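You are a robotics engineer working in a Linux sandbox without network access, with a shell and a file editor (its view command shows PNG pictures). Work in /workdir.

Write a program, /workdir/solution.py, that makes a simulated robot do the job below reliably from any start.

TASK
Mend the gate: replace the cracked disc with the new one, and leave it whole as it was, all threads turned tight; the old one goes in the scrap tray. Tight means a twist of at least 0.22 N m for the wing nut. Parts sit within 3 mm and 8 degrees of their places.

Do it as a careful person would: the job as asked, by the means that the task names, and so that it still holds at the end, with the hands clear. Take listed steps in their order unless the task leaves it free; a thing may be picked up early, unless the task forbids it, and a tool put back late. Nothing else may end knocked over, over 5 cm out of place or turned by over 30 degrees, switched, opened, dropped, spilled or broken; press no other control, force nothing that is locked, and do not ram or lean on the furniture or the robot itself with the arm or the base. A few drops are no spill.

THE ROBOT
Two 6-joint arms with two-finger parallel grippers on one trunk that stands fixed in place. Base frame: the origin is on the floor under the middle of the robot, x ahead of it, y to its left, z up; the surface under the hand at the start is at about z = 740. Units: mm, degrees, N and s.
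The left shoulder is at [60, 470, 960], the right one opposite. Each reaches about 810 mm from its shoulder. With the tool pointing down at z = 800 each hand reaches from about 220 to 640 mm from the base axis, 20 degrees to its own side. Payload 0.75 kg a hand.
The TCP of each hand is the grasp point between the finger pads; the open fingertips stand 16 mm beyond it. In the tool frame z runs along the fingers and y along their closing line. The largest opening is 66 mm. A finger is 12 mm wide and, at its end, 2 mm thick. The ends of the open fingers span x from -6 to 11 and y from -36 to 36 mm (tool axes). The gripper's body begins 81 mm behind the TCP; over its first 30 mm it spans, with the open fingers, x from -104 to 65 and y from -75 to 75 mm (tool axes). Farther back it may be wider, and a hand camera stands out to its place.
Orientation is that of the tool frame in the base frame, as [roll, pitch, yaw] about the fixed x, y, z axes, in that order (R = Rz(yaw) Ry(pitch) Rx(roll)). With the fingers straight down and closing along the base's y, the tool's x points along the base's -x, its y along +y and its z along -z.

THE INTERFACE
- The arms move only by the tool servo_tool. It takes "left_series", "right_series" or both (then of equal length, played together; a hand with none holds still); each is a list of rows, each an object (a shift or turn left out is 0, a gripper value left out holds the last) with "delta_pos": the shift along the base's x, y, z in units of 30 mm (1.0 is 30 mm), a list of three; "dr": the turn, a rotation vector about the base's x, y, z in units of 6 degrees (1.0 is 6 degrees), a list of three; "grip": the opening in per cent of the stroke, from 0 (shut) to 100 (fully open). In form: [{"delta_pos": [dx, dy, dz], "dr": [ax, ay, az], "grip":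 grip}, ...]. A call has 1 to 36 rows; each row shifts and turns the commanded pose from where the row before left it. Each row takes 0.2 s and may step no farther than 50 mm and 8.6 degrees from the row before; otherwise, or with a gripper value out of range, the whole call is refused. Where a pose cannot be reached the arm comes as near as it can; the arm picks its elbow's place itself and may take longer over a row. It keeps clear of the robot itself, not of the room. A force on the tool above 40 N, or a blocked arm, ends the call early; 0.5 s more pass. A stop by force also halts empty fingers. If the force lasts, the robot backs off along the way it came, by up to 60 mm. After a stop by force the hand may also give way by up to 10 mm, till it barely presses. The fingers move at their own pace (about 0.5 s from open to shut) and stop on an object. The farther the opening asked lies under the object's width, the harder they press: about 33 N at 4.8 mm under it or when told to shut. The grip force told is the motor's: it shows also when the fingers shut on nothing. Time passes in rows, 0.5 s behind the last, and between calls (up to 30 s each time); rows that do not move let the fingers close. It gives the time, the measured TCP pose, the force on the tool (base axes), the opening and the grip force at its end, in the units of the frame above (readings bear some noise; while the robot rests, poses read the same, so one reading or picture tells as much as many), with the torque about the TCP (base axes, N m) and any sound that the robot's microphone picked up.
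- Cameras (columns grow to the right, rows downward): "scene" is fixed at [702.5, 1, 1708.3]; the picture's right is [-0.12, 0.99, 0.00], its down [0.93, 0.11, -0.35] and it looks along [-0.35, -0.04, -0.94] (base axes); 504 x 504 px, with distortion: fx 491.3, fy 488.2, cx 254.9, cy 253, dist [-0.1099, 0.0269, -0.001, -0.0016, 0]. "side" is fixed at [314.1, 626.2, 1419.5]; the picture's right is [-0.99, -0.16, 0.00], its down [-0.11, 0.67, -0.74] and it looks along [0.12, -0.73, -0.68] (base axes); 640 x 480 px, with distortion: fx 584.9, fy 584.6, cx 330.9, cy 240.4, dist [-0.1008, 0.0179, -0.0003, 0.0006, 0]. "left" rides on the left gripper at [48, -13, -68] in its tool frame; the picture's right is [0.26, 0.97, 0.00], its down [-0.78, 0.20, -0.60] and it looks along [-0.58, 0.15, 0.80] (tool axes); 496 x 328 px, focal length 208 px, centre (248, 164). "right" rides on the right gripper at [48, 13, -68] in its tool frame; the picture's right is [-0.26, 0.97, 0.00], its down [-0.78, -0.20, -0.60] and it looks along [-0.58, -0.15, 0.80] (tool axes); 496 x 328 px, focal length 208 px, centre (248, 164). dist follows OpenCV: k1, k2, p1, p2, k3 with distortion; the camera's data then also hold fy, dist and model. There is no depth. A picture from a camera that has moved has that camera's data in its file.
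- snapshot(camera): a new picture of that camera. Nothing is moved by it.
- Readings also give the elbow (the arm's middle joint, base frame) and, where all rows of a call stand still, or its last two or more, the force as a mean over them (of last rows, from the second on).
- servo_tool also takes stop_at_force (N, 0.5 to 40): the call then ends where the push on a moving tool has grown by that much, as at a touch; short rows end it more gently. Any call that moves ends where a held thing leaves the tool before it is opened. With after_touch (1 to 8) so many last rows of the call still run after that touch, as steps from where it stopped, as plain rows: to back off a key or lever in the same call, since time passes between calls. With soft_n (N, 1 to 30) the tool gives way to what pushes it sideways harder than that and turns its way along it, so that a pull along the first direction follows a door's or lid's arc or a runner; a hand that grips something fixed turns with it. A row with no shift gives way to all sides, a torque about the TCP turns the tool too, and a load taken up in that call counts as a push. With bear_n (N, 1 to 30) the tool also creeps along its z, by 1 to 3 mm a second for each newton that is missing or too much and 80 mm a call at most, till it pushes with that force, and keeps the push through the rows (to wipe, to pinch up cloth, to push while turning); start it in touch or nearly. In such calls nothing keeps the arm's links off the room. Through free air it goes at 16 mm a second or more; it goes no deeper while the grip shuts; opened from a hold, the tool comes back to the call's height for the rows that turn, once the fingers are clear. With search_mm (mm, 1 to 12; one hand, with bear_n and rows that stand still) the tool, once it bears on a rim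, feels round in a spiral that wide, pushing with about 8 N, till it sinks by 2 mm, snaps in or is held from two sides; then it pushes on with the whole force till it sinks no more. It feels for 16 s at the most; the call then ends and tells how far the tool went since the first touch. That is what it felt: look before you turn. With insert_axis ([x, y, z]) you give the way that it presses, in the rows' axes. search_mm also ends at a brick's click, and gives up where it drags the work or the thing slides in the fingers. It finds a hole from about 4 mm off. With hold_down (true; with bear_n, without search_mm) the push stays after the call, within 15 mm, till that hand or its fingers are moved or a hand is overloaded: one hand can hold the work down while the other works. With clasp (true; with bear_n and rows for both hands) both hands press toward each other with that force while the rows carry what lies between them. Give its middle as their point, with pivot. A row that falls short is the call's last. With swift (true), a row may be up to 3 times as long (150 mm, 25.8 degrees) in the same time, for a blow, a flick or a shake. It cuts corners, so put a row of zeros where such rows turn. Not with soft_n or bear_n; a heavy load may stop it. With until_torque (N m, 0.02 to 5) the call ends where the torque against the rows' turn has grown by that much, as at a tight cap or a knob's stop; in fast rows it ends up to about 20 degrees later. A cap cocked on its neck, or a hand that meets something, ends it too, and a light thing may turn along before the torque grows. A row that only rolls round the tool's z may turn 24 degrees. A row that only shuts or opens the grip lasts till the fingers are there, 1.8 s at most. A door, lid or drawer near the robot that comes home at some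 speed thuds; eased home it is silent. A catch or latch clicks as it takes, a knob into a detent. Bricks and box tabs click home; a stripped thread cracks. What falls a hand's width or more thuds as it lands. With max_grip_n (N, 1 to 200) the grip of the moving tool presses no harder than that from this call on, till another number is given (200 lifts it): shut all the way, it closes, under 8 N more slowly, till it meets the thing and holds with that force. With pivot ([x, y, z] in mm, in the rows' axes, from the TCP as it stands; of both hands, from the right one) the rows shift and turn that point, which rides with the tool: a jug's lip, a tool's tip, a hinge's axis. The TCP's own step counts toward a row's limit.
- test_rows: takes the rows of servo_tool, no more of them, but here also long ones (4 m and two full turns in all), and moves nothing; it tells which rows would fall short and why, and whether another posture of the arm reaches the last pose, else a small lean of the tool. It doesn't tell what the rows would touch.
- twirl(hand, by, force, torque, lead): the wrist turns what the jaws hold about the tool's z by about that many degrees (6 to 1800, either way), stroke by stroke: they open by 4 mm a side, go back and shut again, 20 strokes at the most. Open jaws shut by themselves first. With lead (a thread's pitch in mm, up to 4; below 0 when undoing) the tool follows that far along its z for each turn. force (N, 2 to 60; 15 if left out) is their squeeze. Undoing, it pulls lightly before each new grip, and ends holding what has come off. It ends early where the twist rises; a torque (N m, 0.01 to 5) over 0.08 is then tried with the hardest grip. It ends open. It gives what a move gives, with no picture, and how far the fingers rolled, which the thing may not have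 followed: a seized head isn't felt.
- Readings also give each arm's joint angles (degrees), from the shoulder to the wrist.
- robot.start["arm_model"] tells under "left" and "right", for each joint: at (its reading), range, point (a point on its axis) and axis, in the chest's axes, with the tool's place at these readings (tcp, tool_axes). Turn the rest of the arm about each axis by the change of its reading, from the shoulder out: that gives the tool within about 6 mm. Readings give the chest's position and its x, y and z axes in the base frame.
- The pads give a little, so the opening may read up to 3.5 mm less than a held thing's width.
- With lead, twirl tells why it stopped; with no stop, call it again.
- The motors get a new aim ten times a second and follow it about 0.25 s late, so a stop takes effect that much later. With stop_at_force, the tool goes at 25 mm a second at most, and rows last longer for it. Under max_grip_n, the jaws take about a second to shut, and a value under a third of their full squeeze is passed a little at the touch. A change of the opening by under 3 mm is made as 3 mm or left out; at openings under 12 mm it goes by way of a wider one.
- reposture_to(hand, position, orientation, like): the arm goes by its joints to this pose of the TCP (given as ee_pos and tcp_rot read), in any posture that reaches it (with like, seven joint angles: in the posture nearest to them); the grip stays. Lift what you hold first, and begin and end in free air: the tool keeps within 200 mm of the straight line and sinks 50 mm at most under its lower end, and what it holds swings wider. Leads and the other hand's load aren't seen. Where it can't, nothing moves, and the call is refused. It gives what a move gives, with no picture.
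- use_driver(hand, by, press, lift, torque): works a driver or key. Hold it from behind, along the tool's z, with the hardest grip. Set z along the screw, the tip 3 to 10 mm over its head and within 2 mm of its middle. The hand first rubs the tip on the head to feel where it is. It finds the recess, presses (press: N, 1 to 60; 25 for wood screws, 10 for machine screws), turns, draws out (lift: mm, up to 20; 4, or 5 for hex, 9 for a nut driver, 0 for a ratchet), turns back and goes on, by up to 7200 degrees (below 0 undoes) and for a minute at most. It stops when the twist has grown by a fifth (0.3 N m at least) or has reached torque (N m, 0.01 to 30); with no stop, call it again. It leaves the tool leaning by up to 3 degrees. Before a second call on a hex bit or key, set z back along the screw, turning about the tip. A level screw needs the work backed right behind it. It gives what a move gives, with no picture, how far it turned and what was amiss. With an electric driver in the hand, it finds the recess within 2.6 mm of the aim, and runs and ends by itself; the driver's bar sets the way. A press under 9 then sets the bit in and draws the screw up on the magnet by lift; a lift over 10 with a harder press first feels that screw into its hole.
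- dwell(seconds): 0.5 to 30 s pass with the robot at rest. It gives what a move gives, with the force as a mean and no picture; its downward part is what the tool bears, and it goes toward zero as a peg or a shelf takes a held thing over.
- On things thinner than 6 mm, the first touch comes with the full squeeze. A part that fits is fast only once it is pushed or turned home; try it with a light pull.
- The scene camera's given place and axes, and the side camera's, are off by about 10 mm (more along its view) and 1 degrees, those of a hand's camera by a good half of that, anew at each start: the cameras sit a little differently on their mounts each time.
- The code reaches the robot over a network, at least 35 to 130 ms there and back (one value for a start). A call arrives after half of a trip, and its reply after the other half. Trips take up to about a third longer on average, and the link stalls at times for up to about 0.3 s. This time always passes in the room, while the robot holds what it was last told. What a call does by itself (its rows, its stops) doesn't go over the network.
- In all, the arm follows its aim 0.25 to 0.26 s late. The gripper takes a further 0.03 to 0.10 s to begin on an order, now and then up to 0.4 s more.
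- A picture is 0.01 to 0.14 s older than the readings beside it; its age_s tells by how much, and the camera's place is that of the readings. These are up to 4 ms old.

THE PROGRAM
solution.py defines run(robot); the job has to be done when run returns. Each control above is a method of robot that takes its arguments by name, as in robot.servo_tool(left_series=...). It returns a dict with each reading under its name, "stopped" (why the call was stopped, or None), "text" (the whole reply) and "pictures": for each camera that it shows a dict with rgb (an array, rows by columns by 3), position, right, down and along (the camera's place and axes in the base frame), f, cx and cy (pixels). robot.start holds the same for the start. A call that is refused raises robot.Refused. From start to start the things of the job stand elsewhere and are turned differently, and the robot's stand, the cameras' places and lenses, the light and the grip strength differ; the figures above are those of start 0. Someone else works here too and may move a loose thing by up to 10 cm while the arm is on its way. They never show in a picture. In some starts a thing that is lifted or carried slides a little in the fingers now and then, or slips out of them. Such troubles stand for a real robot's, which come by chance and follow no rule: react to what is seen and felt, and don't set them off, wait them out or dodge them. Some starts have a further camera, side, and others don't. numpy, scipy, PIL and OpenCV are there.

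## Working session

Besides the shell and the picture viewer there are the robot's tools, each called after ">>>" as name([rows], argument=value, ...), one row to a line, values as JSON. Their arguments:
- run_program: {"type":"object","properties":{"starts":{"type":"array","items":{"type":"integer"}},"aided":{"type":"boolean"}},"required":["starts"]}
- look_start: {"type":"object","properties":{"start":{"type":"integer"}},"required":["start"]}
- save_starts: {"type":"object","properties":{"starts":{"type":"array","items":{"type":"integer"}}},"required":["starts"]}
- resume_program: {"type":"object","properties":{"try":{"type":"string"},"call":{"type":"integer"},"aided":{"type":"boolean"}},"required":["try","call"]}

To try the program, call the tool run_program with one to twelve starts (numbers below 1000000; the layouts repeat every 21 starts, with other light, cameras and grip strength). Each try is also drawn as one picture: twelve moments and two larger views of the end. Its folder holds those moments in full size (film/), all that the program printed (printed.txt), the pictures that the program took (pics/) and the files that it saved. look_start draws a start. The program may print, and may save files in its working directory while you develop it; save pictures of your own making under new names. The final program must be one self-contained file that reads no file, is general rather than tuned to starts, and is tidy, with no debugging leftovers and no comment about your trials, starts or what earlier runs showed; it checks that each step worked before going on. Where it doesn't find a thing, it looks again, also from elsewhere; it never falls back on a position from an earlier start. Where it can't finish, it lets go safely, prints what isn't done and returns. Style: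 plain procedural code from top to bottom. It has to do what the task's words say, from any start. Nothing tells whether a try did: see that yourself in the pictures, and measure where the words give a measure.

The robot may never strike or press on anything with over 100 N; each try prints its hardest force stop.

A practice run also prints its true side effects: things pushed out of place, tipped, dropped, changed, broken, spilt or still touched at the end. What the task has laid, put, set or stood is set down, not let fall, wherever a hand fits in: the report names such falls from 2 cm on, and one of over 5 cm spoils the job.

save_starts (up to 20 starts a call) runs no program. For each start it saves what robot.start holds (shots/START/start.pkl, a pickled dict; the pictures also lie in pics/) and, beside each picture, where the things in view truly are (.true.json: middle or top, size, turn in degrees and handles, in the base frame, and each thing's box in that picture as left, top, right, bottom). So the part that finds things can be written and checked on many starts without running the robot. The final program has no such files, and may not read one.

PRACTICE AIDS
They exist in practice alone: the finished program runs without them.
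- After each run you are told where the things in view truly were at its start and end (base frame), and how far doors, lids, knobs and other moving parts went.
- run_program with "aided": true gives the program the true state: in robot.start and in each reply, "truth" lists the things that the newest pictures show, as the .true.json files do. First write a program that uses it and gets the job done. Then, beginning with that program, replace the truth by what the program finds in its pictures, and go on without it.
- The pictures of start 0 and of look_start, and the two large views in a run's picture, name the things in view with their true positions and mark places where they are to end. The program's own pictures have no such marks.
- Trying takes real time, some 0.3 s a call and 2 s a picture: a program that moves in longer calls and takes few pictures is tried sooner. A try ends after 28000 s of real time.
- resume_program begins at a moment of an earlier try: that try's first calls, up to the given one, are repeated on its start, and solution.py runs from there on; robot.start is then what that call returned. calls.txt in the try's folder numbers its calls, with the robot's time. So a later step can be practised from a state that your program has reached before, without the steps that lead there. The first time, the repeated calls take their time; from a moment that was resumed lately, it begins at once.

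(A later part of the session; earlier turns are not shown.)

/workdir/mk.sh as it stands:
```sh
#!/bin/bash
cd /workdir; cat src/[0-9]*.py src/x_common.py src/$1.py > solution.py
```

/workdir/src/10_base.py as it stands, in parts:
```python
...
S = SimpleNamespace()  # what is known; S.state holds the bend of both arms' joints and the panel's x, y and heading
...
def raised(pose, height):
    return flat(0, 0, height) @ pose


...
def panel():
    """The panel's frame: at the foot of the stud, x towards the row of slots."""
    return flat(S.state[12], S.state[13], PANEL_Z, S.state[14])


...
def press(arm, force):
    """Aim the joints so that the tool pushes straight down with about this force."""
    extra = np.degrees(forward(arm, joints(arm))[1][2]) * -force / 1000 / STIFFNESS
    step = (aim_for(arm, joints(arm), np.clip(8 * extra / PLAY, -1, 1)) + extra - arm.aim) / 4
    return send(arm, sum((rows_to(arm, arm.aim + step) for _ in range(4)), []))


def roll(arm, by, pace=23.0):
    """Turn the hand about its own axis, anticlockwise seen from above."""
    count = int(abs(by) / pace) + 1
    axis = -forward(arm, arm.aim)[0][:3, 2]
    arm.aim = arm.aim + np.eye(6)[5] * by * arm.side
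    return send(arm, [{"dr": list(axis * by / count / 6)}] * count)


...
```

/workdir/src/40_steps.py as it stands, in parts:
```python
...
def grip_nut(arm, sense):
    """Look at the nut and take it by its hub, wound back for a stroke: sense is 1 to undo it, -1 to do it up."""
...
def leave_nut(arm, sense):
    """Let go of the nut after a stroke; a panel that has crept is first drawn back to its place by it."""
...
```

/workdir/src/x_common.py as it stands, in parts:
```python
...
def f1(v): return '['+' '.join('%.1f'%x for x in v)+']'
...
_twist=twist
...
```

>>> run_program(starts=[45,52,53,56,57,58,61,63,64,65,66,67], aided=true)

```text
start 45: the program ran to its end; ended at 726 s after 639 calls; force stops 0; side effects: none; picture: runs/041_start45/film.png
truly, at the start (base frame, mm): nuc end panel middle [441.0, -35.0, 763.0], turned -78.0 degrees; new disc middle [525.0, 226.0, 749.0], turned -111.0 degrees; spacer middle [424.0, 45.0, 768.0], turned -78.0 degrees; wing nut middle [424.0, 45.0, 786.0], turned -78.0 degrees; cracked disc middle [424.0, 45.0, 766.0], turned -78.0 degrees; scrap top [425.0, -295.0, 744.0], turned -90.0 degrees; scrap tray middle [425.0, -295.0, 755.0], turned -90.0 degrees
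truly, at the end (base frame, mm): nuc end panel middle [441.0, -31.0, 763.0], turned -77.0 degrees; new disc middle [422.0, 48.0, 766.0], turned -77.0 degrees; spacer middle [422.0, 48.0, 768.0], turned -85.0 degrees; wing nut middle [422.0, 48.0, 786.0], turned -71.0 degrees; cracked disc middle [424.0, -295.0, 753.0], turned -60.0 degrees; scrap top [425.0, -295.0, 744.0], turned -90.0 degrees; honey section middle [320.0, -665.0, 794.0], turned -88.0 degrees; honey section middle [408.0, -669.0, 794.0], turned -91.0 degrees; honey section middle [496.0, -665.0, 794.0], turned -89.0 degrees; scrap tray middle [425.0, -295.0, 755.0], turned -90.0 degrees; honey section middle [584.0, -669.0, 794.0], turned -92.0 degrees
The gate is mended.
make_trip=8 survey=1 find_panel=3 line_up=3 [1.6 3.3 4.4 5.2]

start 52: the program ran to its end; ended at 754 s after 644 calls; force stops 0; side effects: none; picture: runs/041_start52/film.png
truly, at the start (base frame, mm): nuc end panel middle [392.0, -62.0, 763.0], turned -81.0 degrees; new disc middle [429.0, 149.0, 749.0], turned -103.0 degrees; spacer middle [380.0, 18.0, 768.0], turned -81.0 degrees; wing nut middle [380.0, 18.0, 786.0], turned -81.0 degrees; cracked disc middle [380.0, 18.0, 766.0], turned -81.0 degrees; scrap top [375.0, -345.0, 744.0], turned -90.0 degrees; scrap tray middle [375.0, -345.0, 755.0], turned -90.0 degrees
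truly, at the end (base frame, mm): nuc end panel middle [401.0, -53.0, 763.0], turned -83.0 degrees; new disc middle [391.0, 28.0, 766.0], turned -83.0 degrees; spacer middle [391.0, 27.0, 768.0], turned -129.0 degrees; wing nut middle [392.0, 27.0, 786.0], turned -93.0 degrees; cracked disc middle [377.0, -344.0, 753.0], turned -59.0 degrees; scrap top [375.0, -345.0, 744.0], turned -90.0 degrees; scrap tray middle [375.0, -345.0, 755.0], turned -90.0 degrees; honey section middle [358.0, -719.0, 794.0], turned -91.0 degrees; honey section middle [270.0, -715.0, 794.0], turned -88.0 degrees; honey section middle [446.0, -715.0, 794.0], turned -89.0 degrees; honey section middle [534.0, -719.0, 794.0], turned -92.0 degrees
The gate is mended.
make_trip=8 survey=1 find_panel=3 line_up=3 [3.7 3.2 4.5 6.0]

start 53: the program ran to its end; ended at 850 s after 734 calls; force stops 0; side effects: none; picture: runs/041_start53/film.png
truly, at the start (base frame, mm): nuc end panel middle [372.0, -118.0, 763.0], turned -95.0 degrees; new disc middle [571.0, 71.0, 749.0], turned 44.0 degrees; spacer middle [379.0, -37.0, 768.0], turned -95.0 degrees; wing nut middle [379.0, -37.0, 786.0], turned -95.0 degrees; cracked disc middle [379.0, -37.0, 766.0], turned -95.0 degrees; scrap top [425.0, -345.0, 744.0], turned -90.0 degrees; scrap tray middle [425.0, -345.0, 755.0], turned -90.0 degrees; entrance gate leaflet middle [798.0, -190.0, 873.0], turned -82.0 degrees
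truly, at the end (base frame, mm): nuc end panel middle [363.0, -126.0, 763.0], turned -94.0 degrees; new disc middle [368.0, -45.0, 766.0], turned -94.0 degrees; spacer middle [368.0, -46.0, 768.0], turned -118.0 degrees; wing nut middle [368.0, -45.0, 786.0], turned 84.0 degrees; cracked disc middle [427.0, -345.0, 753.0], turned -75.0 degrees; scrap top [425.0, -345.0, 744.0], turned -90.0 degrees; scrap tray middle [425.0, -345.0, 755.0], turned -90.0 degrees; honey section middle [320.0, -715.0, 794.0], turned -88.0 degrees; honey section middle [408.0, -719.0, 794.0], turned -91.0 degrees; honey section middle [496.0, -715.0, 794.0], turned -89.0 degrees; honey section middle [584.0, -719.0, 794.0], turned -92.0 degrees
The gate is mended.
make_trip=10 survey=1 find_panel=3 line_up=3 [3.2 3.6 4.1 4.7]

start 56: the program ran to its end; ended at 727 s after 639 calls; force stops 0; side effects: none; picture: runs/041_start56/film.png
truly, at the start (base frame, mm): nuc end panel middle [358.0, 6.0, 763.0], turned -96.0 degrees; new disc middle [399.0, 227.0, 749.0], turned -51.0 degrees; spacer middle [367.0, 87.0, 768.0], turned -96.0 degrees; wing nut middle [367.0, 87.0, 786.0], turned -96.0 degrees; cracked disc middle [367.0, 87.0, 766.0], turned -96.0 degrees; scrap top [375.0, -345.0, 744.0], turned -90.0 degrees; scrap tray middle [375.0, -345.0, 755.0], turned -90.0 degrees; entrance gate leaflet middle [721.0, -76.0, 873.0], turned -92.0 degrees
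truly, at the end (base frame, mm): nuc end panel middle [353.0, 6.0, 763.0], turned -96.0 degrees; new disc middle [362.0, 87.0, 766.0], turned -96.0 degrees; spacer middle [362.0, 87.0, 768.0], turned -104.0 degrees; wing nut middle [362.0, 87.0, 786.0], turned -94.0 degrees; cracked disc middle [375.0, -345.0, 753.0], turned -16.0 degrees; scrap top [375.0, -345.0, 744.0], turned -90.0 degrees; scrap tray middle [375.0, -345.0, 755.0], turned -90.0 degrees; honey section middle [358.0, -719.0, 794.0], turned -91.0 degrees; honey section middle [270.0, -715.0, 794.0], turned -88.0 degrees; honey section middle [446.0, -715.0, 794.0], turned -89.0 degrees; honey section middle [534.0, -719.0, 794.0], turned -92.0 degrees
The gate is mended.
make_trip=8 survey=1 find_panel=3 line_up=3 [3.2 2.8 3.9 4.7]

start 57: the program ran to its end; ended at 772 s after 685 calls; force stops 0; side effects: none; picture: runs/041_start57/film.png
truly, at the start (base frame, mm): nuc end panel middle [421.0, -50.0, 763.0], turned -84.0 degrees; new disc middle [570.0, 177.0, 749.0], turned 108.0 degrees; spacer middle [412.0, 31.0, 768.0], turned -84.0 degrees; wing nut middle [412.0, 31.0, 786.0], turned -84.0 degrees; cracked disc middle [412.0, 31.0, 766.0], turned -84.0 degrees; scrap top [425.0, -295.0, 744.0], turned -90.0 degrees; scrap tray middle [425.0, -295.0, 755.0], turned -90.0 degrees
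truly, at the end (base frame, mm): nuc end panel middle [420.0, -46.0, 763.0], turned -86.0 degrees; new disc middle [415.0, 35.0, 766.0], turned -86.0 degrees; spacer middle [414.0, 35.0, 768.0], turned -86.0 degrees; wing nut middle [415.0, 35.0, 786.0], turned -83.0 degrees; cracked disc middle [427.0, -296.0, 753.0], turned -45.0 degrees; scrap top [425.0, -295.0, 744.0], turned -90.0 degrees; honey section middle [320.0, -665.0, 794.0], turned -88.0 degrees; honey section middle [408.0, -669.0, 794.0], turned -91.0 degrees; honey section middle [496.0, -665.0, 794.0], turned -89.0 degrees; scrap tray middle [425.0, -295.0, 755.0], turned -90.0 degrees; honey section middle [584.0, -669.0, 794.0], turned -92.0 degrees
The gate is mended.
make_trip=12 survey=1 find_panel=5 line_up=3 [3.0 4.0 4.1 5.5]

start 58: the program ran to its end; ended at 742 s after 674 calls; force stops 0; side effects: none; picture: runs/041_start58/film.png
truly, at the start (base frame, mm): nuc end panel middle [473.0, -140.0, 763.0], turned -98.0 degrees; new disc middle [460.0, 132.0, 749.0], turned 32.0 degrees; spacer middle [485.0, -60.0, 768.0], turned -98.0 degrees; wing nut middle [485.0, -60.0, 786.0], turned -98.0 degrees; cracked disc middle [485.0, -60.0, 766.0], turned -98.0 degrees; scrap top [475.0, -395.0, 744.0], turned -90.0 degrees; scrap tray middle [475.0, -395.0, 755.0], turned -90.0 degrees; entrance gate leaflet middle [807.0, -279.0, 873.0], turned -76.0 degrees
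truly, at the end (base frame, mm): nuc end panel middle [479.0, -146.0, 763.0], turned -97.0 degrees; new disc middle [489.0, -66.0, 766.0], turned -96.0 degrees; spacer middle [489.0, -65.0, 768.0], turned -86.0 degrees; wing nut middle [488.0, -65.0, 786.0], turned -93.0 degrees; cracked disc middle [477.0, -397.0, 753.0], turned -45.0 degrees; scrap top [475.0, -395.0, 744.0], turned -90.0 degrees; scrap tray middle [475.0, -395.0, 755.0], turned -90.0 degrees; honey section middle [370.0, -765.0, 794.0], turned -88.0 degrees; honey section middle [458.0, -769.0, 794.0], turned -91.0 degrees; honey section middle [546.0, -765.0, 794.0], turned -89.0 degrees
The gate is mended.
make_trip=9 survey=1 find_panel=3 line_up=3 [2.3 3.3 4.2 4.6]

start 61: the program ran to its end; ended at 752 s after 665 calls; force stops 0; side effects: none; picture: runs/041_start61/film.png
truly, at the start (base frame, mm): nuc end panel middle [464.0, 45.0, 763.0], turned -58.0 degrees; new disc middle [535.0, 285.0, 749.0], turned -12.0 degrees; spacer middle [421.0, 114.0, 768.0], turned -58.0 degrees; wing nut middle [421.0, 114.0, 786.0], turned -58.0 degrees; cracked disc middle [421.0, 114.0, 766.0], turned -58.0 degrees; scrap top [425.0, -195.0, 744.0], turned -90.0 degrees; scrap tray middle [425.0, -195.0, 755.0], turned -90.0 degrees; entrance gate leaflet middle [808.0, 110.0, 873.0], turned -96.0 degrees
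truly, at the end (base frame, mm): nuc end panel middle [455.0, 44.0, 763.0], turned -58.0 degrees; new disc middle [412.0, 112.0, 766.0], turned -59.0 degrees; spacer middle [412.0, 112.0, 768.0], turned -91.0 degrees; wing nut middle [412.0, 112.0, 786.0], turned -54.0 degrees; cracked disc middle [425.0, -197.0, 753.0], turned -60.0 degrees; scrap top [425.0, -195.0, 744.0], turned -90.0 degrees; honey section middle [320.0, -565.0, 794.0], turned -88.0 degrees; honey section middle [408.0, -569.0, 794.0], turned -91.0 degrees; honey section middle [496.0, -565.0, 794.0], turned -89.0 degrees; honey section middle [584.0, -569.0, 794.0], turned -92.0 degrees; scrap tray middle [425.0, -195.0, 755.0], turned -90.0 degrees; section crate middle [496.0, -790.0, 777.0], turned -90.0 degrees
The gate is mended.
make_trip=9 survey=1 find_panel=3 line_up=3 [1.6 3.4 4.1 5.2]

start 63: the program ran to its end; ended at 709 s after 650 calls; force stops 0; side effects: none; picture: runs/041_start63/film.png
truly, at the start (base frame, mm): nuc end panel middle [427.0, -32.0, 763.0], turned -95.0 degrees; new disc middle [547.0, 228.0, 749.0], turned -72.0 degrees; spacer middle [434.0, 48.0, 768.0], turned -95.0 degrees; wing nut middle [434.0, 48.0, 786.0], turned -95.0 degrees; cracked disc middle [434.0, 48.0, 766.0], turned -95.0 degrees; scrap top [425.0, -295.0, 744.0], turned -90.0 degrees; scrap tray middle [425.0, -295.0, 755.0], turned -90.0 degrees
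truly, at the end (base frame, mm): nuc end panel middle [421.0, -26.0, 763.0], turned -94.0 degrees; new disc middle [427.0, 55.0, 766.0], turned -94.0 degrees; spacer middle [427.0, 56.0, 768.0], turned -123.0 degrees; wing nut middle [427.0, 55.0, 786.0], turned -78.0 degrees; cracked disc middle [426.0, -294.0, 753.0], turned -60.0 degrees; scrap top [425.0, -295.0, 744.0], turned -90.0 degrees; honey section middle [320.0, -665.0, 794.0], turned -88.0 degrees; honey section middle [408.0, -669.0, 794.0], turned -91.0 degrees; honey section middle [496.0, -665.0, 794.0], turned -89.0 degrees; scrap tray middle [425.0, -295.0, 755.0], turned -90.0 degrees; honey section middle [584.0, -669.0, 794.0], turned -92.0 degrees
The gate is mended.
make_trip=8 FAIL=2 survey=1 find_panel=3 line_up=3 [2.7 3.5 4.0 4.8]

start 64: the program ran to its end; ended at 733 s after 654 calls; force stops 0; side effects: none; picture: runs/041_start64/film.png
truly, at the start (base frame, mm): nuc end panel middle [364.0, -39.0, 763.0], turned -89.0 degrees; new disc middle [534.0, 87.0, 749.0], turned -24.0 degrees; spacer middle [363.0, 42.0, 768.0], turned -89.0 degrees; wing nut middle [363.0, 42.0, 786.0], turned -89.0 degrees; cracked disc middle [363.0, 42.0, 766.0], turned -89.0 degrees; scrap top [425.0, -295.0, 744.0], turned -90.0 degrees; scrap tray middle [425.0, -295.0, 755.0], turned -90.0 degrees; entrance gate leaflet middle [747.0, -77.0, 873.0], turned -79.0 degrees
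truly, at the end (base frame, mm): nuc end panel middle [366.0, -24.0, 763.0], turned -93.0 degrees; new disc middle [370.0, 58.0, 766.0], turned -93.0 degrees; spacer middle [369.0, 57.0, 768.0], turned -94.0 degrees; wing nut middle [370.0, 57.0, 786.0], turned -91.0 degrees; cracked disc middle [424.0, -296.0, 753.0], turned -60.0 degrees; scrap top [425.0, -295.0, 744.0], turned -90.0 degrees; honey section middle [320.0, -665.0, 794.0], turned -88.0 degrees; honey section middle [408.0, -669.0, 794.0], turned -91.0 degrees; honey section middle [496.0, -665.0, 794.0], turned -89.0 degrees; scrap tray middle [425.0, -295.0, 755.0], turned -90.0 degrees; honey section middle [584.0, -669.0, 794.0], turned -92.0 degrees
The gate is mended.
make_trip=11 survey=1 find_panel=5 line_up=3 [2.2 3.8 4.5 6.0]

start 65: the program ran to its end; ended at 760 s after 677 calls; force stops 0; side effects: none; picture: runs/041_start65/film.png
truly, at the start (base frame, mm): nuc end panel middle [347.0, -119.0, 763.0], turned -100.0 degrees; new disc middle [471.0, 100.0, 749.0], turned -4.0 degrees; spacer middle [361.0, -40.0, 768.0], turned -100.0 degrees; wing nut middle [361.0, -40.0, 786.0], turned -100.0 degrees; cracked disc middle [361.0, -40.0, 766.0], turned -100.0 degrees; scrap top [375.0, -345.0, 744.0], turned -90.0 degrees; scrap tray middle [375.0, -345.0, 755.0], turned -90.0 degrees; entrance gate leaflet middle [707.0, -145.0, 873.0], turned -102.0 degrees
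truly, at the end (base frame, mm): nuc end panel middle [359.0, -117.0, 763.0], turned -94.0 degrees; new disc middle [365.0, -36.0, 766.0], turned -95.0 degrees; spacer middle [365.0, -36.0, 768.0], turned -125.0 degrees; wing nut middle [365.0, -36.0, 786.0], turned -95.0 degrees; cracked disc middle [372.0, -341.0, 753.0], turned -90.0 degrees; scrap top [375.0, -345.0, 744.0], turned -90.0 degrees; scrap tray middle [375.0, -345.0, 755.0], turned -90.0 degrees; honey section middle [358.0, -719.0, 794.0], turned -91.0 degrees; honey section middle [270.0, -715.0, 794.0], turned -88.0 degrees; honey section middle [446.0, -715.0, 794.0], turned -89.0 degrees; honey section middle [534.0, -719.0, 794.0], turned -92.0 degrees
The gate is mended.
make_trip=9 survey=1 find_panel=3 line_up=3 [3.1 3.4 4.5 5.3]

start 66: the program ran to its end; ended at 702 s after 610 calls; force stops 0; side effects: none; picture: runs/041_start66/film.png
truly, at the start (base frame, mm): nuc end panel middle [441.0, -35.0, 763.0], turned -78.0 degrees; new disc middle [525.0, 226.0, 749.0], turned -111.0 degrees; spacer middle [424.0, 45.0, 768.0], turned -78.0 degrees; wing nut middle [424.0, 45.0, 786.0], turned -78.0 degrees; cracked disc middle [424.0, 45.0, 766.0], turned -78.0 degrees; scrap top [425.0, -295.0, 744.0], turned -90.0 degrees; scrap tray middle [425.0, -295.0, 755.0], turned -90.0 degrees
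truly, at the end (base frame, mm): nuc end panel middle [441.0, -28.0, 763.0], turned -77.0 degrees; new disc middle [424.0, 51.0, 766.0], turned -77.0 degrees; spacer middle [423.0, 50.0, 768.0], turned -81.0 degrees; wing nut middle [423.0, 51.0, 786.0], turned -81.0 degrees; cracked disc middle [425.0, -295.0, 753.0], turned -61.0 degrees; scrap top [425.0, -295.0, 744.0], turned -90.0 degrees; honey section middle [320.0, -665.0, 794.0], turned -88.0 degrees; honey section middle [408.0, -669.0, 794.0], turned -91.0 degrees; honey section middle [496.0, -665.0, 794.0], turned -89.0 degrees; scrap tray middle [425.0, -295.0, 755.0], turned -90.0 degrees; honey section middle [584.0, -669.0, 794.0], turned -92.0 degrees
The gate is mended.
make_trip=8 survey=1 find_panel=3 line_up=3 [4.1 3.7 4.2 4.1]

start 67: the program ran to its end; ended at 757 s after 670 calls; force stops 0; side effects: none; picture: runs/041_start67/film.png
truly, at the start (base frame, mm): nuc end panel middle [425.0, -13.0, 763.0], turned -93.0 degrees; new disc middle [599.0, 155.0, 749.0], turned 89.0 degrees; spacer middle [429.0, 68.0, 768.0], turned -93.0 degrees; wing nut middle [429.0, 68.0, 786.0], turned -93.0 degrees; cracked disc middle [429.0, 68.0, 766.0], turned -93.0 degrees; scrap top [475.0, -245.0, 744.0], turned -90.0 degrees; scrap tray middle [475.0, -245.0, 755.0], turned -90.0 degrees
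truly, at the end (base frame, mm): nuc end panel middle [436.0, -19.0, 763.0], turned -90.0 degrees; new disc middle [436.0, 62.0, 766.0], turned -91.0 degrees; spacer middle [436.0, 62.0, 768.0], turned -50.0 degrees; wing nut middle [436.0, 62.0, 786.0], turned -95.0 degrees; cracked disc middle [476.0, -246.0, 753.0], turned -75.0 degrees; scrap top [475.0, -245.0, 744.0], turned -90.0 degrees; honey section middle [370.0, -615.0, 794.0], turned -88.0 degrees; honey section middle [458.0, -619.0, 794.0], turned -91.0 degrees; honey section middle [546.0, -615.0, 794.0], turned -89.0 degrees; scrap tray middle [475.0, -245.0, 755.0], turned -90.0 degrees; honey section middle [634.0, -619.0, 794.0], turned -92.0 degrees
The gate is mended.
make_trip=9 survey=1 find_panel=3 line_up=3 [2.5 3.4 4.1 4.7]
```

```bash
cd /workdir && cat > src/x13.py <<'E'


def breakaway(arm):
    grip_nut(arm, 1)
    press(arm, 10)
    out=[]
    for _ in range(16):
        roll(arm, 4); out.append(-_twist(arm))
    leave_nut(arm, 1)
    print('breakaway',f1(10*np.array(out)))
_undo=undo_nut
def undo_nut(arm):
    if not hasattr(S,'once'): S.once=1; breakaway(arm); S.nut.pose=raised(panel(),19)
    _undo(arm)
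_whole=gate_is_whole
def gate_is_whole(arm):
    ok=_whole(arm); breakaway(arm); return ok
E
./mk.sh x13
```

```text
(no output)
```

>>> run_program(starts=[63,68,69], aided=true)

```text
start 63: the program ran to its end; ended at 762 s after 720 calls; force stops 0; side effects: none; picture: runs/042_start63/film.png
truly, at the start (base frame, mm): nuc end panel middle [427.0, -32.0, 763.0], turned -95.0 degrees; new disc middle [547.0, 228.0, 749.0], turned -72.0 degrees; spacer middle [434.0, 48.0, 768.0], turned -95.0 degrees; wing nut middle [434.0, 48.0, 786.0], turned -95.0 degrees; cracked disc middle [434.0, 48.0, 766.0], turned -95.0 degrees; scrap top [425.0, -295.0, 744.0], turned -90.0 degrees; scrap tray middle [425.0, -295.0, 755.0], turned -90.0 degrees
truly, at the end (base frame, mm): nuc end panel middle [430.0, -29.0, 763.0], turned -91.0 degrees; new disc middle [431.0, 51.0, 766.0], turned -90.0 degrees; spacer middle [431.0, 51.0, 768.0], turned -90.0 degrees; wing nut middle [431.0, 52.0, 786.0], turned -51.0 degrees; cracked disc middle [421.0, -295.0, 753.0], turned -59.0 degrees; scrap top [425.0, -295.0, 744.0], turned -90.0 degrees; honey section middle [320.0, -665.0, 794.0], turned -88.0 degrees; honey section middle [408.0, -669.0, 794.0], turned -91.0 degrees; honey section middle [496.0, -665.0, 794.0], turned -89.0 degrees; scrap tray middle [425.0, -295.0, 755.0], turned -90.0 degrees; honey section middle [584.0, -669.0, 794.0], turned -92.0 degrees
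breakaway [-0.3 0.3 1.5 2.1 1.6 1.3 1.6 1.0 0.8 1.2 1.3 0.8 0.5 0.4 1.5 1.1]
breakaway [0.1 0.7 1.6 3.4 5.3 4.9 4.6 4.7 3.5 3.5 3.4 2.6 3.0 2.3 2.2 2.7]
The gate is mended.
make_trip=8 FAIL=3 survey=1 find_panel=3 line_up=3 [4.1 3.6 4.6 5.3]

start 68: the program ran to its end; ended at 778 s after 703 calls; force stops 0; side effects: none; picture: runs/042_start68/film.png
truly, at the start (base frame, mm): nuc end panel middle [441.0, 3.0, 763.0], turned -78.0 degrees; new disc middle [397.0, 283.0, 749.0], turned 106.0 degrees; spacer middle [423.0, 82.0, 768.0], turned -78.0 degrees; wing nut middle [423.0, 82.0, 786.0], turned -78.0 degrees; cracked disc middle [423.0, 82.0, 766.0], turned -78.0 degrees; scrap top [425.0, -295.0, 744.0], turned -90.0 degrees; scrap tray middle [425.0, -295.0, 755.0], turned -90.0 degrees; entrance gate leaflet middle [726.0, -154.0, 873.0], turned -103.0 degrees
truly, at the end (base frame, mm): nuc end panel middle [431.0, 4.0, 763.0], turned -83.0 degrees; new disc middle [422.0, 84.0, 766.0], turned -84.0 degrees; spacer middle [421.0, 84.0, 768.0], turned -87.0 degrees; wing nut middle [422.0, 85.0, 786.0], turned -22.0 degrees; cracked disc middle [425.0, -293.0, 753.0], turned -61.0 degrees; scrap top [425.0, -295.0, 744.0], turned -90.0 degrees; honey section middle [320.0, -665.0, 794.0], turned -88.0 degrees; honey section middle [408.0, -669.0, 794.0], turned -91.0 degrees; honey section middle [496.0, -665.0, 794.0], turned -89.0 degrees; scrap tray middle [425.0, -295.0, 755.0], turned -90.0 degrees; honey section middle [584.0, -669.0, 794.0], turned -92.0 degrees
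breakaway [-0.6 -0.4 1.5 1.5 1.0 1.0 0.9 1.0 1.0 -0.0 0.7 0.5 0.1 0.7 0.5 0.1]
breakaway [-1.0 0.1 3.2 4.0 3.2 2.7 2.5 2.1 1.3 0.8 0.8 1.0 0.4 0.4 0.5 0.2]
The gate is mended.
make_trip=9 survey=1 find_panel=3 line_up=3 [2.1 3.7 4.7 4.5]

start 69: the program ran to its end; ended at 844 s after 712 calls; force stops 0; side effects: none; picture: runs/042_start69/film.png
truly, at the start (base frame, mm): nuc end panel middle [462.0, 32.0, 763.0], turned -104.0 degrees; new disc middle [499.0, 268.0, 749.0], turned -44.0 degrees; spacer middle [481.0, 110.0, 768.0], turned -104.0 degrees; wing nut middle [481.0, 110.0, 786.0], turned -104.0 degrees; cracked disc middle [481.0, 110.0, 766.0], turned -104.0 degrees; scrap top [425.0, -295.0, 744.0], turned -90.0 degrees; scrap tray middle [425.0, -295.0, 755.0], turned -90.0 degrees
truly, at the end (base frame, mm): nuc end panel middle [463.0, 38.0, 763.0], turned -106.0 degrees; new disc middle [485.0, 116.0, 766.0], turned -106.0 degrees; spacer middle [485.0, 117.0, 768.0], turned -98.0 degrees; wing nut middle [485.0, 116.0, 786.0], turned -62.0 degrees; cracked disc middle [422.0, -294.0, 753.0], turned -88.0 degrees; scrap top [425.0, -295.0, 744.0], turned -90.0 degrees; honey section middle [320.0, -665.0, 794.0], turned -88.0 degrees; honey section middle [408.0, -669.0, 794.0], turned -91.0 degrees; honey section middle [496.0, -665.0, 794.0], turned -89.0 degrees; scrap tray middle [425.0, -295.0, 755.0], turned -90.0 degrees; honey section middle [584.0, -669.0, 794.0], turned -92.0 degrees
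breakaway [-1.2 0.8 1.7 1.7 1.3 1.3 0.9 1.0 0.9 1.1 0.8 0.9 0.8 0.9 0.4 1.1]
breakaway [-0.7 -0.2 0.4 2.8 4.5 4.6 4.8 4.5 3.7 2.9 2.8 2.5 2.4 2.1 2.1 2.1]
The gate is mended.
make_trip=9 survey=1 find_panel=3 line_up=3 [2.8 3.2 4.7 6.3]
```

```bash
cd /workdir && cat src/[0-9]*.py > solution.py && python -c "import ast;ast.parse(open('solution.py').read())" && wc solution.py && awk 'length>120' solution.py | head -3; cp solution.py w/final_v1.py
```

```text
 1599  9493 71044 solution.py
```

>>> run_program(starts=[100,101,102,103,104,105,106,107,108,109,110,111])

```text
start 100: the program ran to its end; ended at 807 s after 710 calls; force stops 0; side effects: none; picture: runs/043_start100/film.png
truly, at the start (base frame, mm): nuc end panel middle [473.0, -140.0, 763.0], turned -98.0 degrees; new disc middle [460.0, 132.0, 749.0], turned 32.0 degrees; spacer middle [485.0, -60.0, 768.0], turned -98.0 degrees; wing nut middle [485.0, -60.0, 786.0], turned -98.0 degrees; cracked disc middle [485.0, -60.0, 766.0], turned -98.0 degrees; scrap top [475.0, -395.0, 744.0], turned -90.0 degrees; scrap tray middle [475.0, -395.0, 755.0], turned -90.0 degrees
truly, at the end (base frame, mm): nuc end panel middle [477.0, -131.0, 763.0], turned -100.0 degrees; new disc middle [491.0, -52.0, 766.0], turned -100.0 degrees; spacer middle [492.0, -51.0, 768.0], turned -101.0 degrees; wing nut middle [492.0, -51.0, 786.0], turned -99.0 degrees; cracked disc middle [474.0, -393.0, 753.0], turned -75.0 degrees; scrap top [475.0, -395.0, 744.0], turned -90.0 degrees; scrap tray middle [475.0, -395.0, 755.0], turned -90.0 degrees; honey section middle [370.0, -765.0, 794.0], turned -88.0 degrees; honey section middle [458.0, -769.0, 794.0], turned -91.0 degrees; honey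 section middle [546.0, -765.0, 794.0], turned -89.0 degrees
The gate is mended.

start 101: the program ran to its end; ended at 844 s after 736 calls; force stops 0; side effects: none; picture: runs/043_start101/film.png
truly, at the start (base frame, mm): nuc end panel middle [429.0, -39.0, 763.0], turned -70.0 degrees; new disc middle [671.0, 187.0, 749.0], turned -59.0 degrees; spacer middle [401.0, 37.0, 768.0], turned -70.0 degrees; wing nut middle [401.0, 37.0, 786.0], turned -70.0 degrees; cracked disc middle [401.0, 37.0, 766.0], turned -70.0 degrees; scrap top [425.0, -295.0, 744.0], turned -90.0 degrees; scrap tray middle [425.0, -295.0, 755.0], turned -90.0 degrees
truly, at the end (base frame, mm): nuc end panel middle [424.0, -39.0, 763.0], turned -70.0 degrees; new disc middle [396.0, 37.0, 766.0], turned -70.0 degrees; spacer middle [396.0, 37.0, 768.0], turned -80.0 degrees; wing nut middle [396.0, 37.0, 786.0], turned -62.0 degrees; cracked disc middle [426.0, -294.0, 753.0], turned -62.0 degrees; scrap top [425.0, -295.0, 744.0], turned -90.0 degrees; honey section middle [320.0, -665.0, 794.0], turned -88.0 degrees; honey section middle [408.0, -669.0, 794.0], turned -91.0 degrees; honey section middle [496.0, -665.0, 794.0], turned -89.0 degrees; scrap tray middle [425.0, -295.0, 755.0], turned -90.0 degrees; honey section middle [584.0, -669.0, 794.0], turned -92.0 degrees
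The gate is mended.

start 102: the program ran to its end; ended at 726 s after 635 calls; force stops 0; side effects: none; picture: runs/043_start102/film.png
truly, at the start (base frame, mm): nuc end panel middle [409.0, -24.0, 763.0], turned -95.0 degrees; new disc middle [411.0, 173.0, 749.0], turned -98.0 degrees; spacer middle [415.0, 57.0, 768.0], turned -95.0 degrees; wing nut middle [415.0, 57.0, 786.0], turned -95.0 degrees; cracked disc middle [415.0, 57.0, 766.0], turned -95.0 degrees; scrap top [425.0, -245.0, 744.0], turned -90.0 degrees; scrap tray middle [425.0, -245.0, 755.0], turned -90.0 degrees; entrance gate leaflet middle [771.0, 75.0, 873.0], turned -106.0 degrees
truly, at the end (base frame, mm): nuc end panel middle [412.0, -23.0, 763.0], turned -96.0 degrees; new disc middle [420.0, 58.0, 766.0], turned -97.0 degrees; spacer middle [420.0, 57.0, 768.0], turned -97.0 degrees; wing nut middle [420.0, 58.0, 786.0], turned -89.0 degrees; cracked disc middle [424.0, -249.0, 753.0], turned -58.0 degrees; scrap top [425.0, -245.0, 744.0], turned -90.0 degrees; honey section middle [320.0, -615.0, 794.0], turned -88.0 degrees; honey section middle [408.0, -619.0, 794.0], turned -91.0 degrees; honey section middle [496.0, -615.0, 794.0], turned -89.0 degrees; honey section middle [584.0, -619.0, 794.0], turned -92.0 degrees; scrap tray middle [425.0, -245.0, 755.0], turned -90.0 degrees
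The gate is mended.

start 103: the program ran to its end; ended at 820 s after 686 calls; force stops 0; side effects: none; picture: runs/043_start103/film.png
truly, at the start (base frame, mm): nuc end panel middle [464.0, 45.0, 763.0], turned -58.0 degrees; new disc middle [534.0, 286.0, 749.0], turned -12.0 degrees; spacer middle [421.0, 114.0, 768.0], turned -58.0 degrees; wing nut middle [421.0, 114.0, 786.0], turned -58.0 degrees; cracked disc middle [421.0, 114.0, 766.0], turned -58.0 degrees; scrap top [425.0, -195.0, 744.0], turned -90.0 degrees; scrap tray middle [425.0, -195.0, 755.0], turned -90.0 degrees
truly, at the end (base frame, mm): nuc end panel middle [457.0, 38.0, 763.0], turned -57.0 degrees; new disc middle [413.0, 107.0, 766.0], turned -58.0 degrees; spacer middle [413.0, 107.0, 768.0], turned -38.0 degrees; wing nut middle [414.0, 107.0, 786.0], turned -75.0 degrees; cracked disc middle [424.0, -197.0, 753.0], turned -45.0 degrees; scrap top [425.0, -195.0, 744.0], turned -90.0 degrees; honey section middle [320.0, -565.0, 794.0], turned -88.0 degrees; honey section middle [408.0, -569.0, 794.0], turned -91.0 degrees; honey section middle [496.0, -565.0, 794.0], turned -89.0 degrees; honey section middle [584.0, -569.0, 794.0], turned -92.0 degrees; scrap tray middle [425.0, -195.0, 755.0], turned -90.0 degrees; section crate middle [496.0, -790.0, 777.0], turned -90.0 degrees
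The gate is mended.

start 104: the program ran to its end; ended at 736 s after 679 calls; force stops 0; side effects: none; picture: runs/043_start104/film.png
truly, at the start (base frame, mm): nuc end panel middle [401.0, -152.0, 763.0], turned -81.0 degrees; new disc middle [382.0, 111.0, 749.0], turned -80.0 degrees; spacer middle [389.0, -72.0, 768.0], turned -81.0 degrees; wing nut middle [389.0, -72.0, 786.0], turned -81.0 degrees; cracked disc middle [389.0, -72.0, 766.0], turned -81.0 degrees; scrap top [375.0, -395.0, 744.0], turned -90.0 degrees; scrap tray middle [375.0, -395.0, 755.0], turned -90.0 degrees; entrance gate leaflet middle [695.0, -52.0, 873.0], turned -106.0 degrees
truly, at the end (base frame, mm): nuc end panel middle [400.0, -156.0, 763.0], turned -79.0 degrees; new disc middle [385.0, -77.0, 766.0], turned -79.0 degrees; spacer middle [385.0, -77.0, 768.0], turned -69.0 degrees; wing nut middle [385.0, -76.0, 786.0], turned -63.0 degrees; cracked disc middle [375.0, -396.0, 753.0], turned -61.0 degrees; scrap top [375.0, -395.0, 744.0], turned -90.0 degrees; scrap tray middle [375.0, -395.0, 755.0], turned -90.0 degrees; honey section middle [270.0, -765.0, 794.0], turned -88.0 degrees; honey section middle [358.0, -769.0, 794.0], turned -91.0 degrees; honey section middle [446.0, -765.0, 794.0], turned -89.0 degrees
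The gate is mended.

start 105: the program ran to its end; ended at 735 s after 642 calls; force stops 0; side effects: none; picture: runs/043_start105/film.png
truly, at the start (base frame, mm): nuc end panel middle [427.0, -33.0, 763.0], turned -95.0 degrees; new disc middle [547.0, 228.0, 749.0], turned -72.0 degrees; spacer middle [434.0, 48.0, 768.0], turned -95.0 degrees; wing nut middle [434.0, 48.0, 786.0], turned -95.0 degrees; cracked disc middle [434.0, 48.0, 766.0], turned -95.0 degrees; scrap top [425.0, -295.0, 744.0], turned -90.0 degrees; scrap tray middle [425.0, -295.0, 755.0], turned -90.0 degrees
truly, at the end (base frame, mm): nuc end panel middle [428.0, -24.0, 763.0], turned -95.0 degrees; new disc middle [435.0, 57.0, 766.0], turned -95.0 degrees; spacer middle [435.0, 57.0, 768.0], turned -98.0 degrees; wing nut middle [435.0, 57.0, 786.0], turned -104.0 degrees; cracked disc middle [427.0, -292.0, 753.0], turned -59.0 degrees; scrap top [425.0, -295.0, 744.0], turned -90.0 degrees; honey section middle [320.0, -665.0, 794.0], turned -88.0 degrees; honey section middle [408.0, -669.0, 794.0], turned -91.0 degrees; honey section middle [496.0, -665.0, 794.0], turned -89.0 degrees; scrap tray middle [425.0, -295.0, 755.0], turned -90.0 degrees; honey section middle [584.0, -669.0, 794.0], turned -92.0 degrees
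The gate is mended.

start 106: the program ran to its end; ended at 818 s after 697 calls; force stops 0; side effects: none; picture: runs/043_start106/film.png
truly, at the start (base frame, mm): nuc end panel middle [364.0, -39.0, 763.0], turned -89.0 degrees; new disc middle [534.0, 87.0, 749.0], turned -24.0 degrees; spacer middle [363.0, 42.0, 768.0], turned -89.0 degrees; wing nut middle [363.0, 42.0, 786.0], turned -89.0 degrees; cracked disc middle [363.0, 42.0, 766.0], turned -89.0 degrees; scrap top [425.0, -295.0, 744.0], turned -90.0 degrees; scrap tray middle [425.0, -295.0, 755.0], turned -90.0 degrees; entrance gate leaflet middle [747.0, -77.0, 873.0], turned -79.0 degrees
truly, at the end (base frame, mm): nuc end panel middle [369.0, -27.0, 763.0], turned -92.0 degrees; new disc middle [373.0, 54.0, 766.0], turned -92.0 degrees; spacer middle [373.0, 53.0, 768.0], turned -106.0 degrees; wing nut middle [373.0, 54.0, 786.0], turned -90.0 degrees; cracked disc middle [425.0, -299.0, 753.0], turned -59.0 degrees; scrap top [425.0, -295.0, 744.0], turned -90.0 degrees; honey section middle [320.0, -665.0, 794.0], turned -88.0 degrees; honey section middle [408.0, -669.0, 794.0], turned -91.0 degrees; honey section middle [496.0, -665.0, 794.0], turned -89.0 degrees; scrap tray middle [425.0, -295.0, 755.0], turned -90.0 degrees; honey section middle [584.0, -669.0, 794.0], turned -92.0 degrees
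The gate is mended.

start 107: the program ran to its end; ended at 770 s after 660 calls; force stops 0; side effects: none; picture: runs/043_start107/film.png
truly, at the start (base frame, mm): nuc end panel middle [347.0, -119.0, 763.0], turned -100.0 degrees; new disc middle [471.0, 100.0, 749.0], turned -4.0 degrees; spacer middle [361.0, -40.0, 768.0], turned -100.0 degrees; wing nut middle [361.0, -40.0, 786.0], turned -100.0 degrees; cracked disc middle [361.0, -40.0, 766.0], turned -100.0 degrees; scrap top [375.0, -345.0, 744.0], turned -90.0 degrees; scrap tray middle [375.0, -345.0, 755.0], turned -90.0 degrees; entrance gate leaflet middle [707.0, -145.0, 873.0], turned -102.0 degrees
truly, at the end (base frame, mm): nuc end panel middle [348.0, -124.0, 763.0], turned -98.0 degrees; new disc middle [359.0, -44.0, 766.0], turned -98.0 degrees; spacer middle [359.0, -43.0, 768.0], turned -123.0 degrees; wing nut middle [359.0, -44.0, 786.0], turned -101.0 degrees; cracked disc middle [373.0, -347.0, 753.0], turned -89.0 degrees; scrap top [375.0, -345.0, 744.0], turned -90.0 degrees; scrap tray middle [375.0, -345.0, 755.0], turned -90.0 degrees; honey section middle [358.0, -719.0, 794.0], turned -91.0 degrees; honey section middle [270.0, -715.0, 794.0], turned -88.0 degrees; honey section middle [446.0, -715.0, 794.0], turned -89.0 degrees; honey section middle [534.0, -719.0, 794.0], turned -92.0 degrees
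The gate is mended.

start 108: the program ran to its end; ended at 721 s after 662 calls; force stops 0; side effects: none; picture: runs/043_start108/film.png
truly, at the start (base frame, mm): nuc end panel middle [441.0, -35.0, 763.0], turned -78.0 degrees; new disc middle [525.0, 226.0, 749.0], turned -111.0 degrees; spacer middle [424.0, 45.0, 768.0], turned -78.0 degrees; wing nut middle [424.0, 45.0, 786.0], turned -78.0 degrees; cracked disc middle [424.0, 45.0, 766.0], turned -78.0 degrees; scrap top [425.0, -295.0, 744.0], turned -90.0 degrees; scrap tray middle [425.0, -295.0, 755.0], turned -90.0 degrees
truly, at the end (base frame, mm): nuc end panel middle [442.0, -37.0, 763.0], turned -77.0 degrees; new disc middle [424.0, 41.0, 766.0], turned -77.0 degrees; spacer middle [423.0, 41.0, 768.0], turned -80.0 degrees; wing nut middle [424.0, 41.0, 786.0], turned -79.0 degrees; cracked disc middle [429.0, -296.0, 753.0], turned -75.0 degrees; scrap top [425.0, -295.0, 744.0], turned -90.0 degrees; honey section middle [320.0, -665.0, 794.0], turned -88.0 degrees; honey section middle [408.0, -669.0, 794.0], turned -91.0 degrees; honey section middle [496.0, -665.0, 794.0], turned -89.0 degrees; scrap tray middle [425.0, -295.0, 755.0], turned -90.0 degrees; honey section middle [584.0, -669.0, 794.0], turned -92.0 degrees
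The gate is mended.

start 109: the program ran to its end; ended at 741 s after 675 calls; force stops 0; side effects: none; picture: runs/043_start109/film.png
truly, at the start (base frame, mm): nuc end panel middle [425.0, -13.0, 763.0], turned -93.0 degrees; new disc middle [599.0, 155.0, 749.0], turned 89.0 degrees; spacer middle [429.0, 68.0, 768.0], turned -93.0 degrees; wing nut middle [429.0, 68.0, 786.0], turned -93.0 degrees; cracked disc middle [429.0, 68.0, 766.0], turned -93.0 degrees; scrap top [475.0, -245.0, 744.0], turned -90.0 degrees; scrap tray middle [475.0, -245.0, 755.0], turned -90.0 degrees
truly, at the end (base frame, mm): nuc end panel middle [417.0, -10.0, 763.0], turned -91.0 degrees; new disc middle [419.0, 70.0, 766.0], turned -91.0 degrees; spacer middle [418.0, 71.0, 768.0], turned -70.0 degrees; wing nut middle [419.0, 71.0, 786.0], turned -88.0 degrees; cracked disc middle [477.0, -246.0, 753.0], turned -76.0 degrees; scrap top [475.0, -245.0, 744.0], turned -90.0 degrees; honey section middle [370.0, -615.0, 794.0], turned -88.0 degrees; honey section middle [458.0, -619.0, 794.0], turned -91.0 degrees; honey section middle [546.0, -615.0, 794.0], turned -89.0 degrees; scrap tray middle [475.0, -245.0, 755.0], turned -90.0 degrees; honey section middle [634.0, -619.0, 794.0], turned -92.0 degrees
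The gate is mended.

start 110: the program ran to its end; ended at 705 s after 634 calls; force stops 0; side effects: none; picture: runs/043_start110/film.png
truly, at the start (base frame, mm): nuc end panel middle [441.0, 3.0, 763.0], turned -77.0 degrees; new disc middle [397.0, 283.0, 749.0], turned 106.0 degrees; spacer middle [423.0, 82.0, 768.0], turned -77.0 degrees; wing nut middle [423.0, 82.0, 786.0], turned -77.0 degrees; cracked disc middle [423.0, 82.0, 766.0], turned -77.0 degrees; scrap top [425.0, -295.0, 744.0], turned -90.0 degrees; scrap tray middle [425.0, -295.0, 755.0], turned -90.0 degrees
truly, at the end (base frame, mm): nuc end panel middle [437.0, 3.0, 763.0], turned -82.0 degrees; new disc middle [426.0, 83.0, 766.0], turned -82.0 degrees; spacer middle [425.0, 83.0, 768.0], turned -91.0 degrees; wing nut middle [425.0, 83.0, 786.0], turned -72.0 degrees; cracked disc middle [426.0, -295.0, 753.0], turned -76.0 degrees; scrap top [425.0, -295.0, 744.0], turned -90.0 degrees; honey section middle [320.0, -665.0, 794.0], turned -88.0 degrees; honey section middle [408.0, -669.0, 794.0], turned -91.0 degrees; honey section middle [496.0, -665.0, 794.0], turned -89.0 degrees; scrap tray middle [425.0, -295.0, 755.0], turned -90.0 degrees; honey section middle [584.0, -669.0, 794.0], turned -92.0 degrees
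The gate is mended.

start 111: the program ran to its end; ended at 769 s after 667 calls; force stops 0; side effects: none; picture: runs/043_start111/film.png
truly, at the start (base frame, mm): nuc end panel middle [462.0, 32.0, 763.0], turned -104.0 degrees; new disc middle [499.0, 268.0, 749.0], turned -44.0 degrees; spacer middle [481.0, 111.0, 768.0], turned -104.0 degrees; wing nut middle [481.0, 111.0, 786.0], turned -104.0 degrees; cracked disc middle [481.0, 111.0, 766.0], turned -104.0 degrees; scrap top [425.0, -295.0, 744.0], turned -90.0 degrees; scrap tray middle [425.0, -295.0, 755.0], turned -90.0 degrees
truly, at the end (base frame, mm): nuc end panel middle [464.0, 34.0, 763.0], turned -102.0 degrees; new disc middle [481.0, 113.0, 766.0], turned -102.0 degrees; spacer middle [480.0, 114.0, 768.0], turned -92.0 degrees; wing nut middle [480.0, 114.0, 786.0], turned -95.0 degrees; cracked disc middle [427.0, -297.0, 753.0], turned -89.0 degrees; scrap top [425.0, -295.0, 744.0], turned -90.0 degrees; honey section middle [320.0, -665.0, 794.0], turned -88.0 degrees; honey section middle [408.0, -669.0, 794.0], turned -91.0 degrees; honey section middle [496.0, -665.0, 794.0], turned -89.0 degrees; scrap tray middle [425.0, -295.0, 755.0], turned -90.0 degrees; honey section middle [584.0, -669.0, 794.0], turned -92.0 degrees
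The gate is mended.
```

View /workdir/runs/043_start103/film.png

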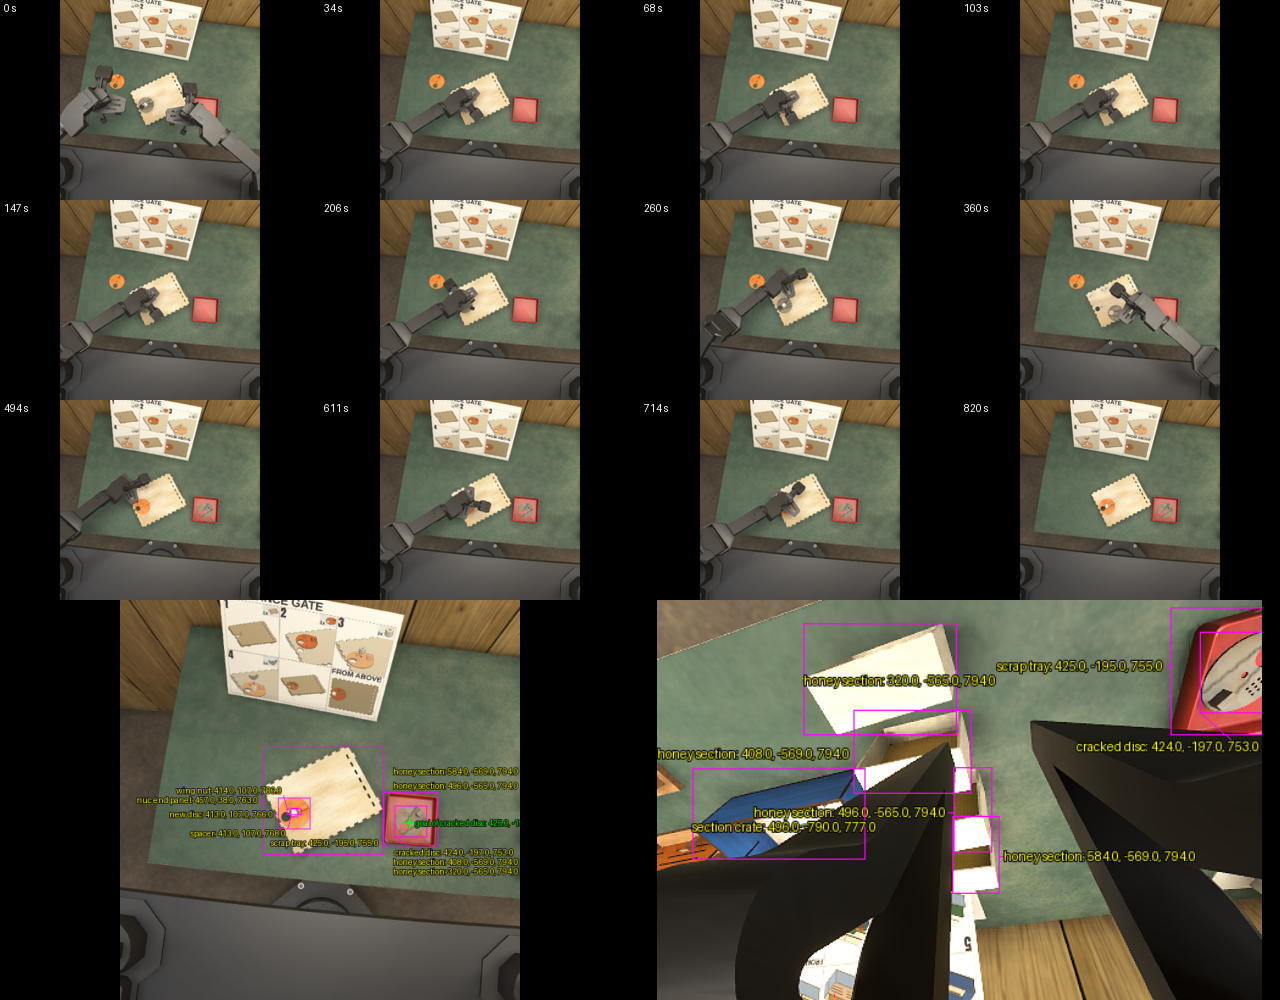

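```bash
cd /workdir && cat w/sum.py | head -50; python w/sum.py 041 2>&1 | cut -c1-200 | head -40
```

```text
import re,sys,glob,numpy as np
for d in sorted(glob.glob('/workdir/runs/%s*'%sys.argv[1]),key=lambda d:(d.split('_')[0],int(d.split('start')[-1]))):
    try: L=open(d+'/trace.txt').read().split('\n')
    except: continue
    tw=[tuple(map(float,m.groups())) for l in L for m in [re.search(r'watch .*? TW (\S+) (\S+) \S+ y(\S+)',l)] if m]
    tw=np.array(tw); cr=np.linalg.norm(tw[:,:2]-tw[0,:2],axis=1)
    ev=[]; cur=None
    for i,l in enumerate(L):
        if l.startswith('== put_on') or l.startswith('== put_aside') or l.startswith('== scrap') or l.startswith('== do_up'): cur=l.split()[-1][:4]
        for k,n in (('== search','search'),('SLIP','SLIP'),('take False','take!'),('draw_off False','draw!'),('line_up False','line!'),('== park','park'),('settle!','settle!'),('heard','heard'),('out of reach','reach'),('stopped in','STOP')):
            if k in l: ev.append('%s:%s@%d'%(cur,n,i+1))
    lu=[]; 
    for l in L:
        if l.startswith('== thread_on'): lu.append(0)
        if l.startswith('== line_up'): lu[-1]+=1
    print(d.split('/')[-1],'creep max %.0f end %.0f yaw %.0f'%(cr.max(),cr[-1],np.abs(tw[:,2]-tw[0,2]).max()),'tries',lu,'NO',sum(' NO ' in l for l in L),' '.join(ev[:12]))
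041_start45 creep max 17 end 4 yaw 3 tries [1, 1, 1] NO 10 
041_start52 creep max 15 end 13 yaw 2 tries [1, 1, 1] NO 7 
041_start53 creep max 13 end 12 yaw 3 tries [1, 1, 1] NO 7 
041_start56 creep max 13 end 5 yaw 2 tries [1, 1, 1] NO 7 
041_start57 creep max 8 end 4 yaw 2 tries [1, 1, 1] NO 13 
041_start58 creep max 26 end 8 yaw 4 tries [1, 1, 1] NO 9 
041_start61 creep max 17 end 9 yaw 1 tries [1, 1, 1] NO 10 
041_start63 creep max 13 end 8 yaw 4 tries [1, 1, 1] NO 10 
041_start64 creep max 15 end 15 yaw 4 tries [1, 1, 1] NO 11 
041_start65 creep max 19 end 12 yaw 7 tries [1, 1, 1] NO 11 
041_start66 creep max 15 end 7 yaw 1 tries [1, 1, 1] NO 10 
041_start67 creep max 14 end 13 yaw 4 tries [1, 1, 1] NO 7 
```

```bash
cd /workdir && ./mk.sh x12
```

```text
(no output)
```

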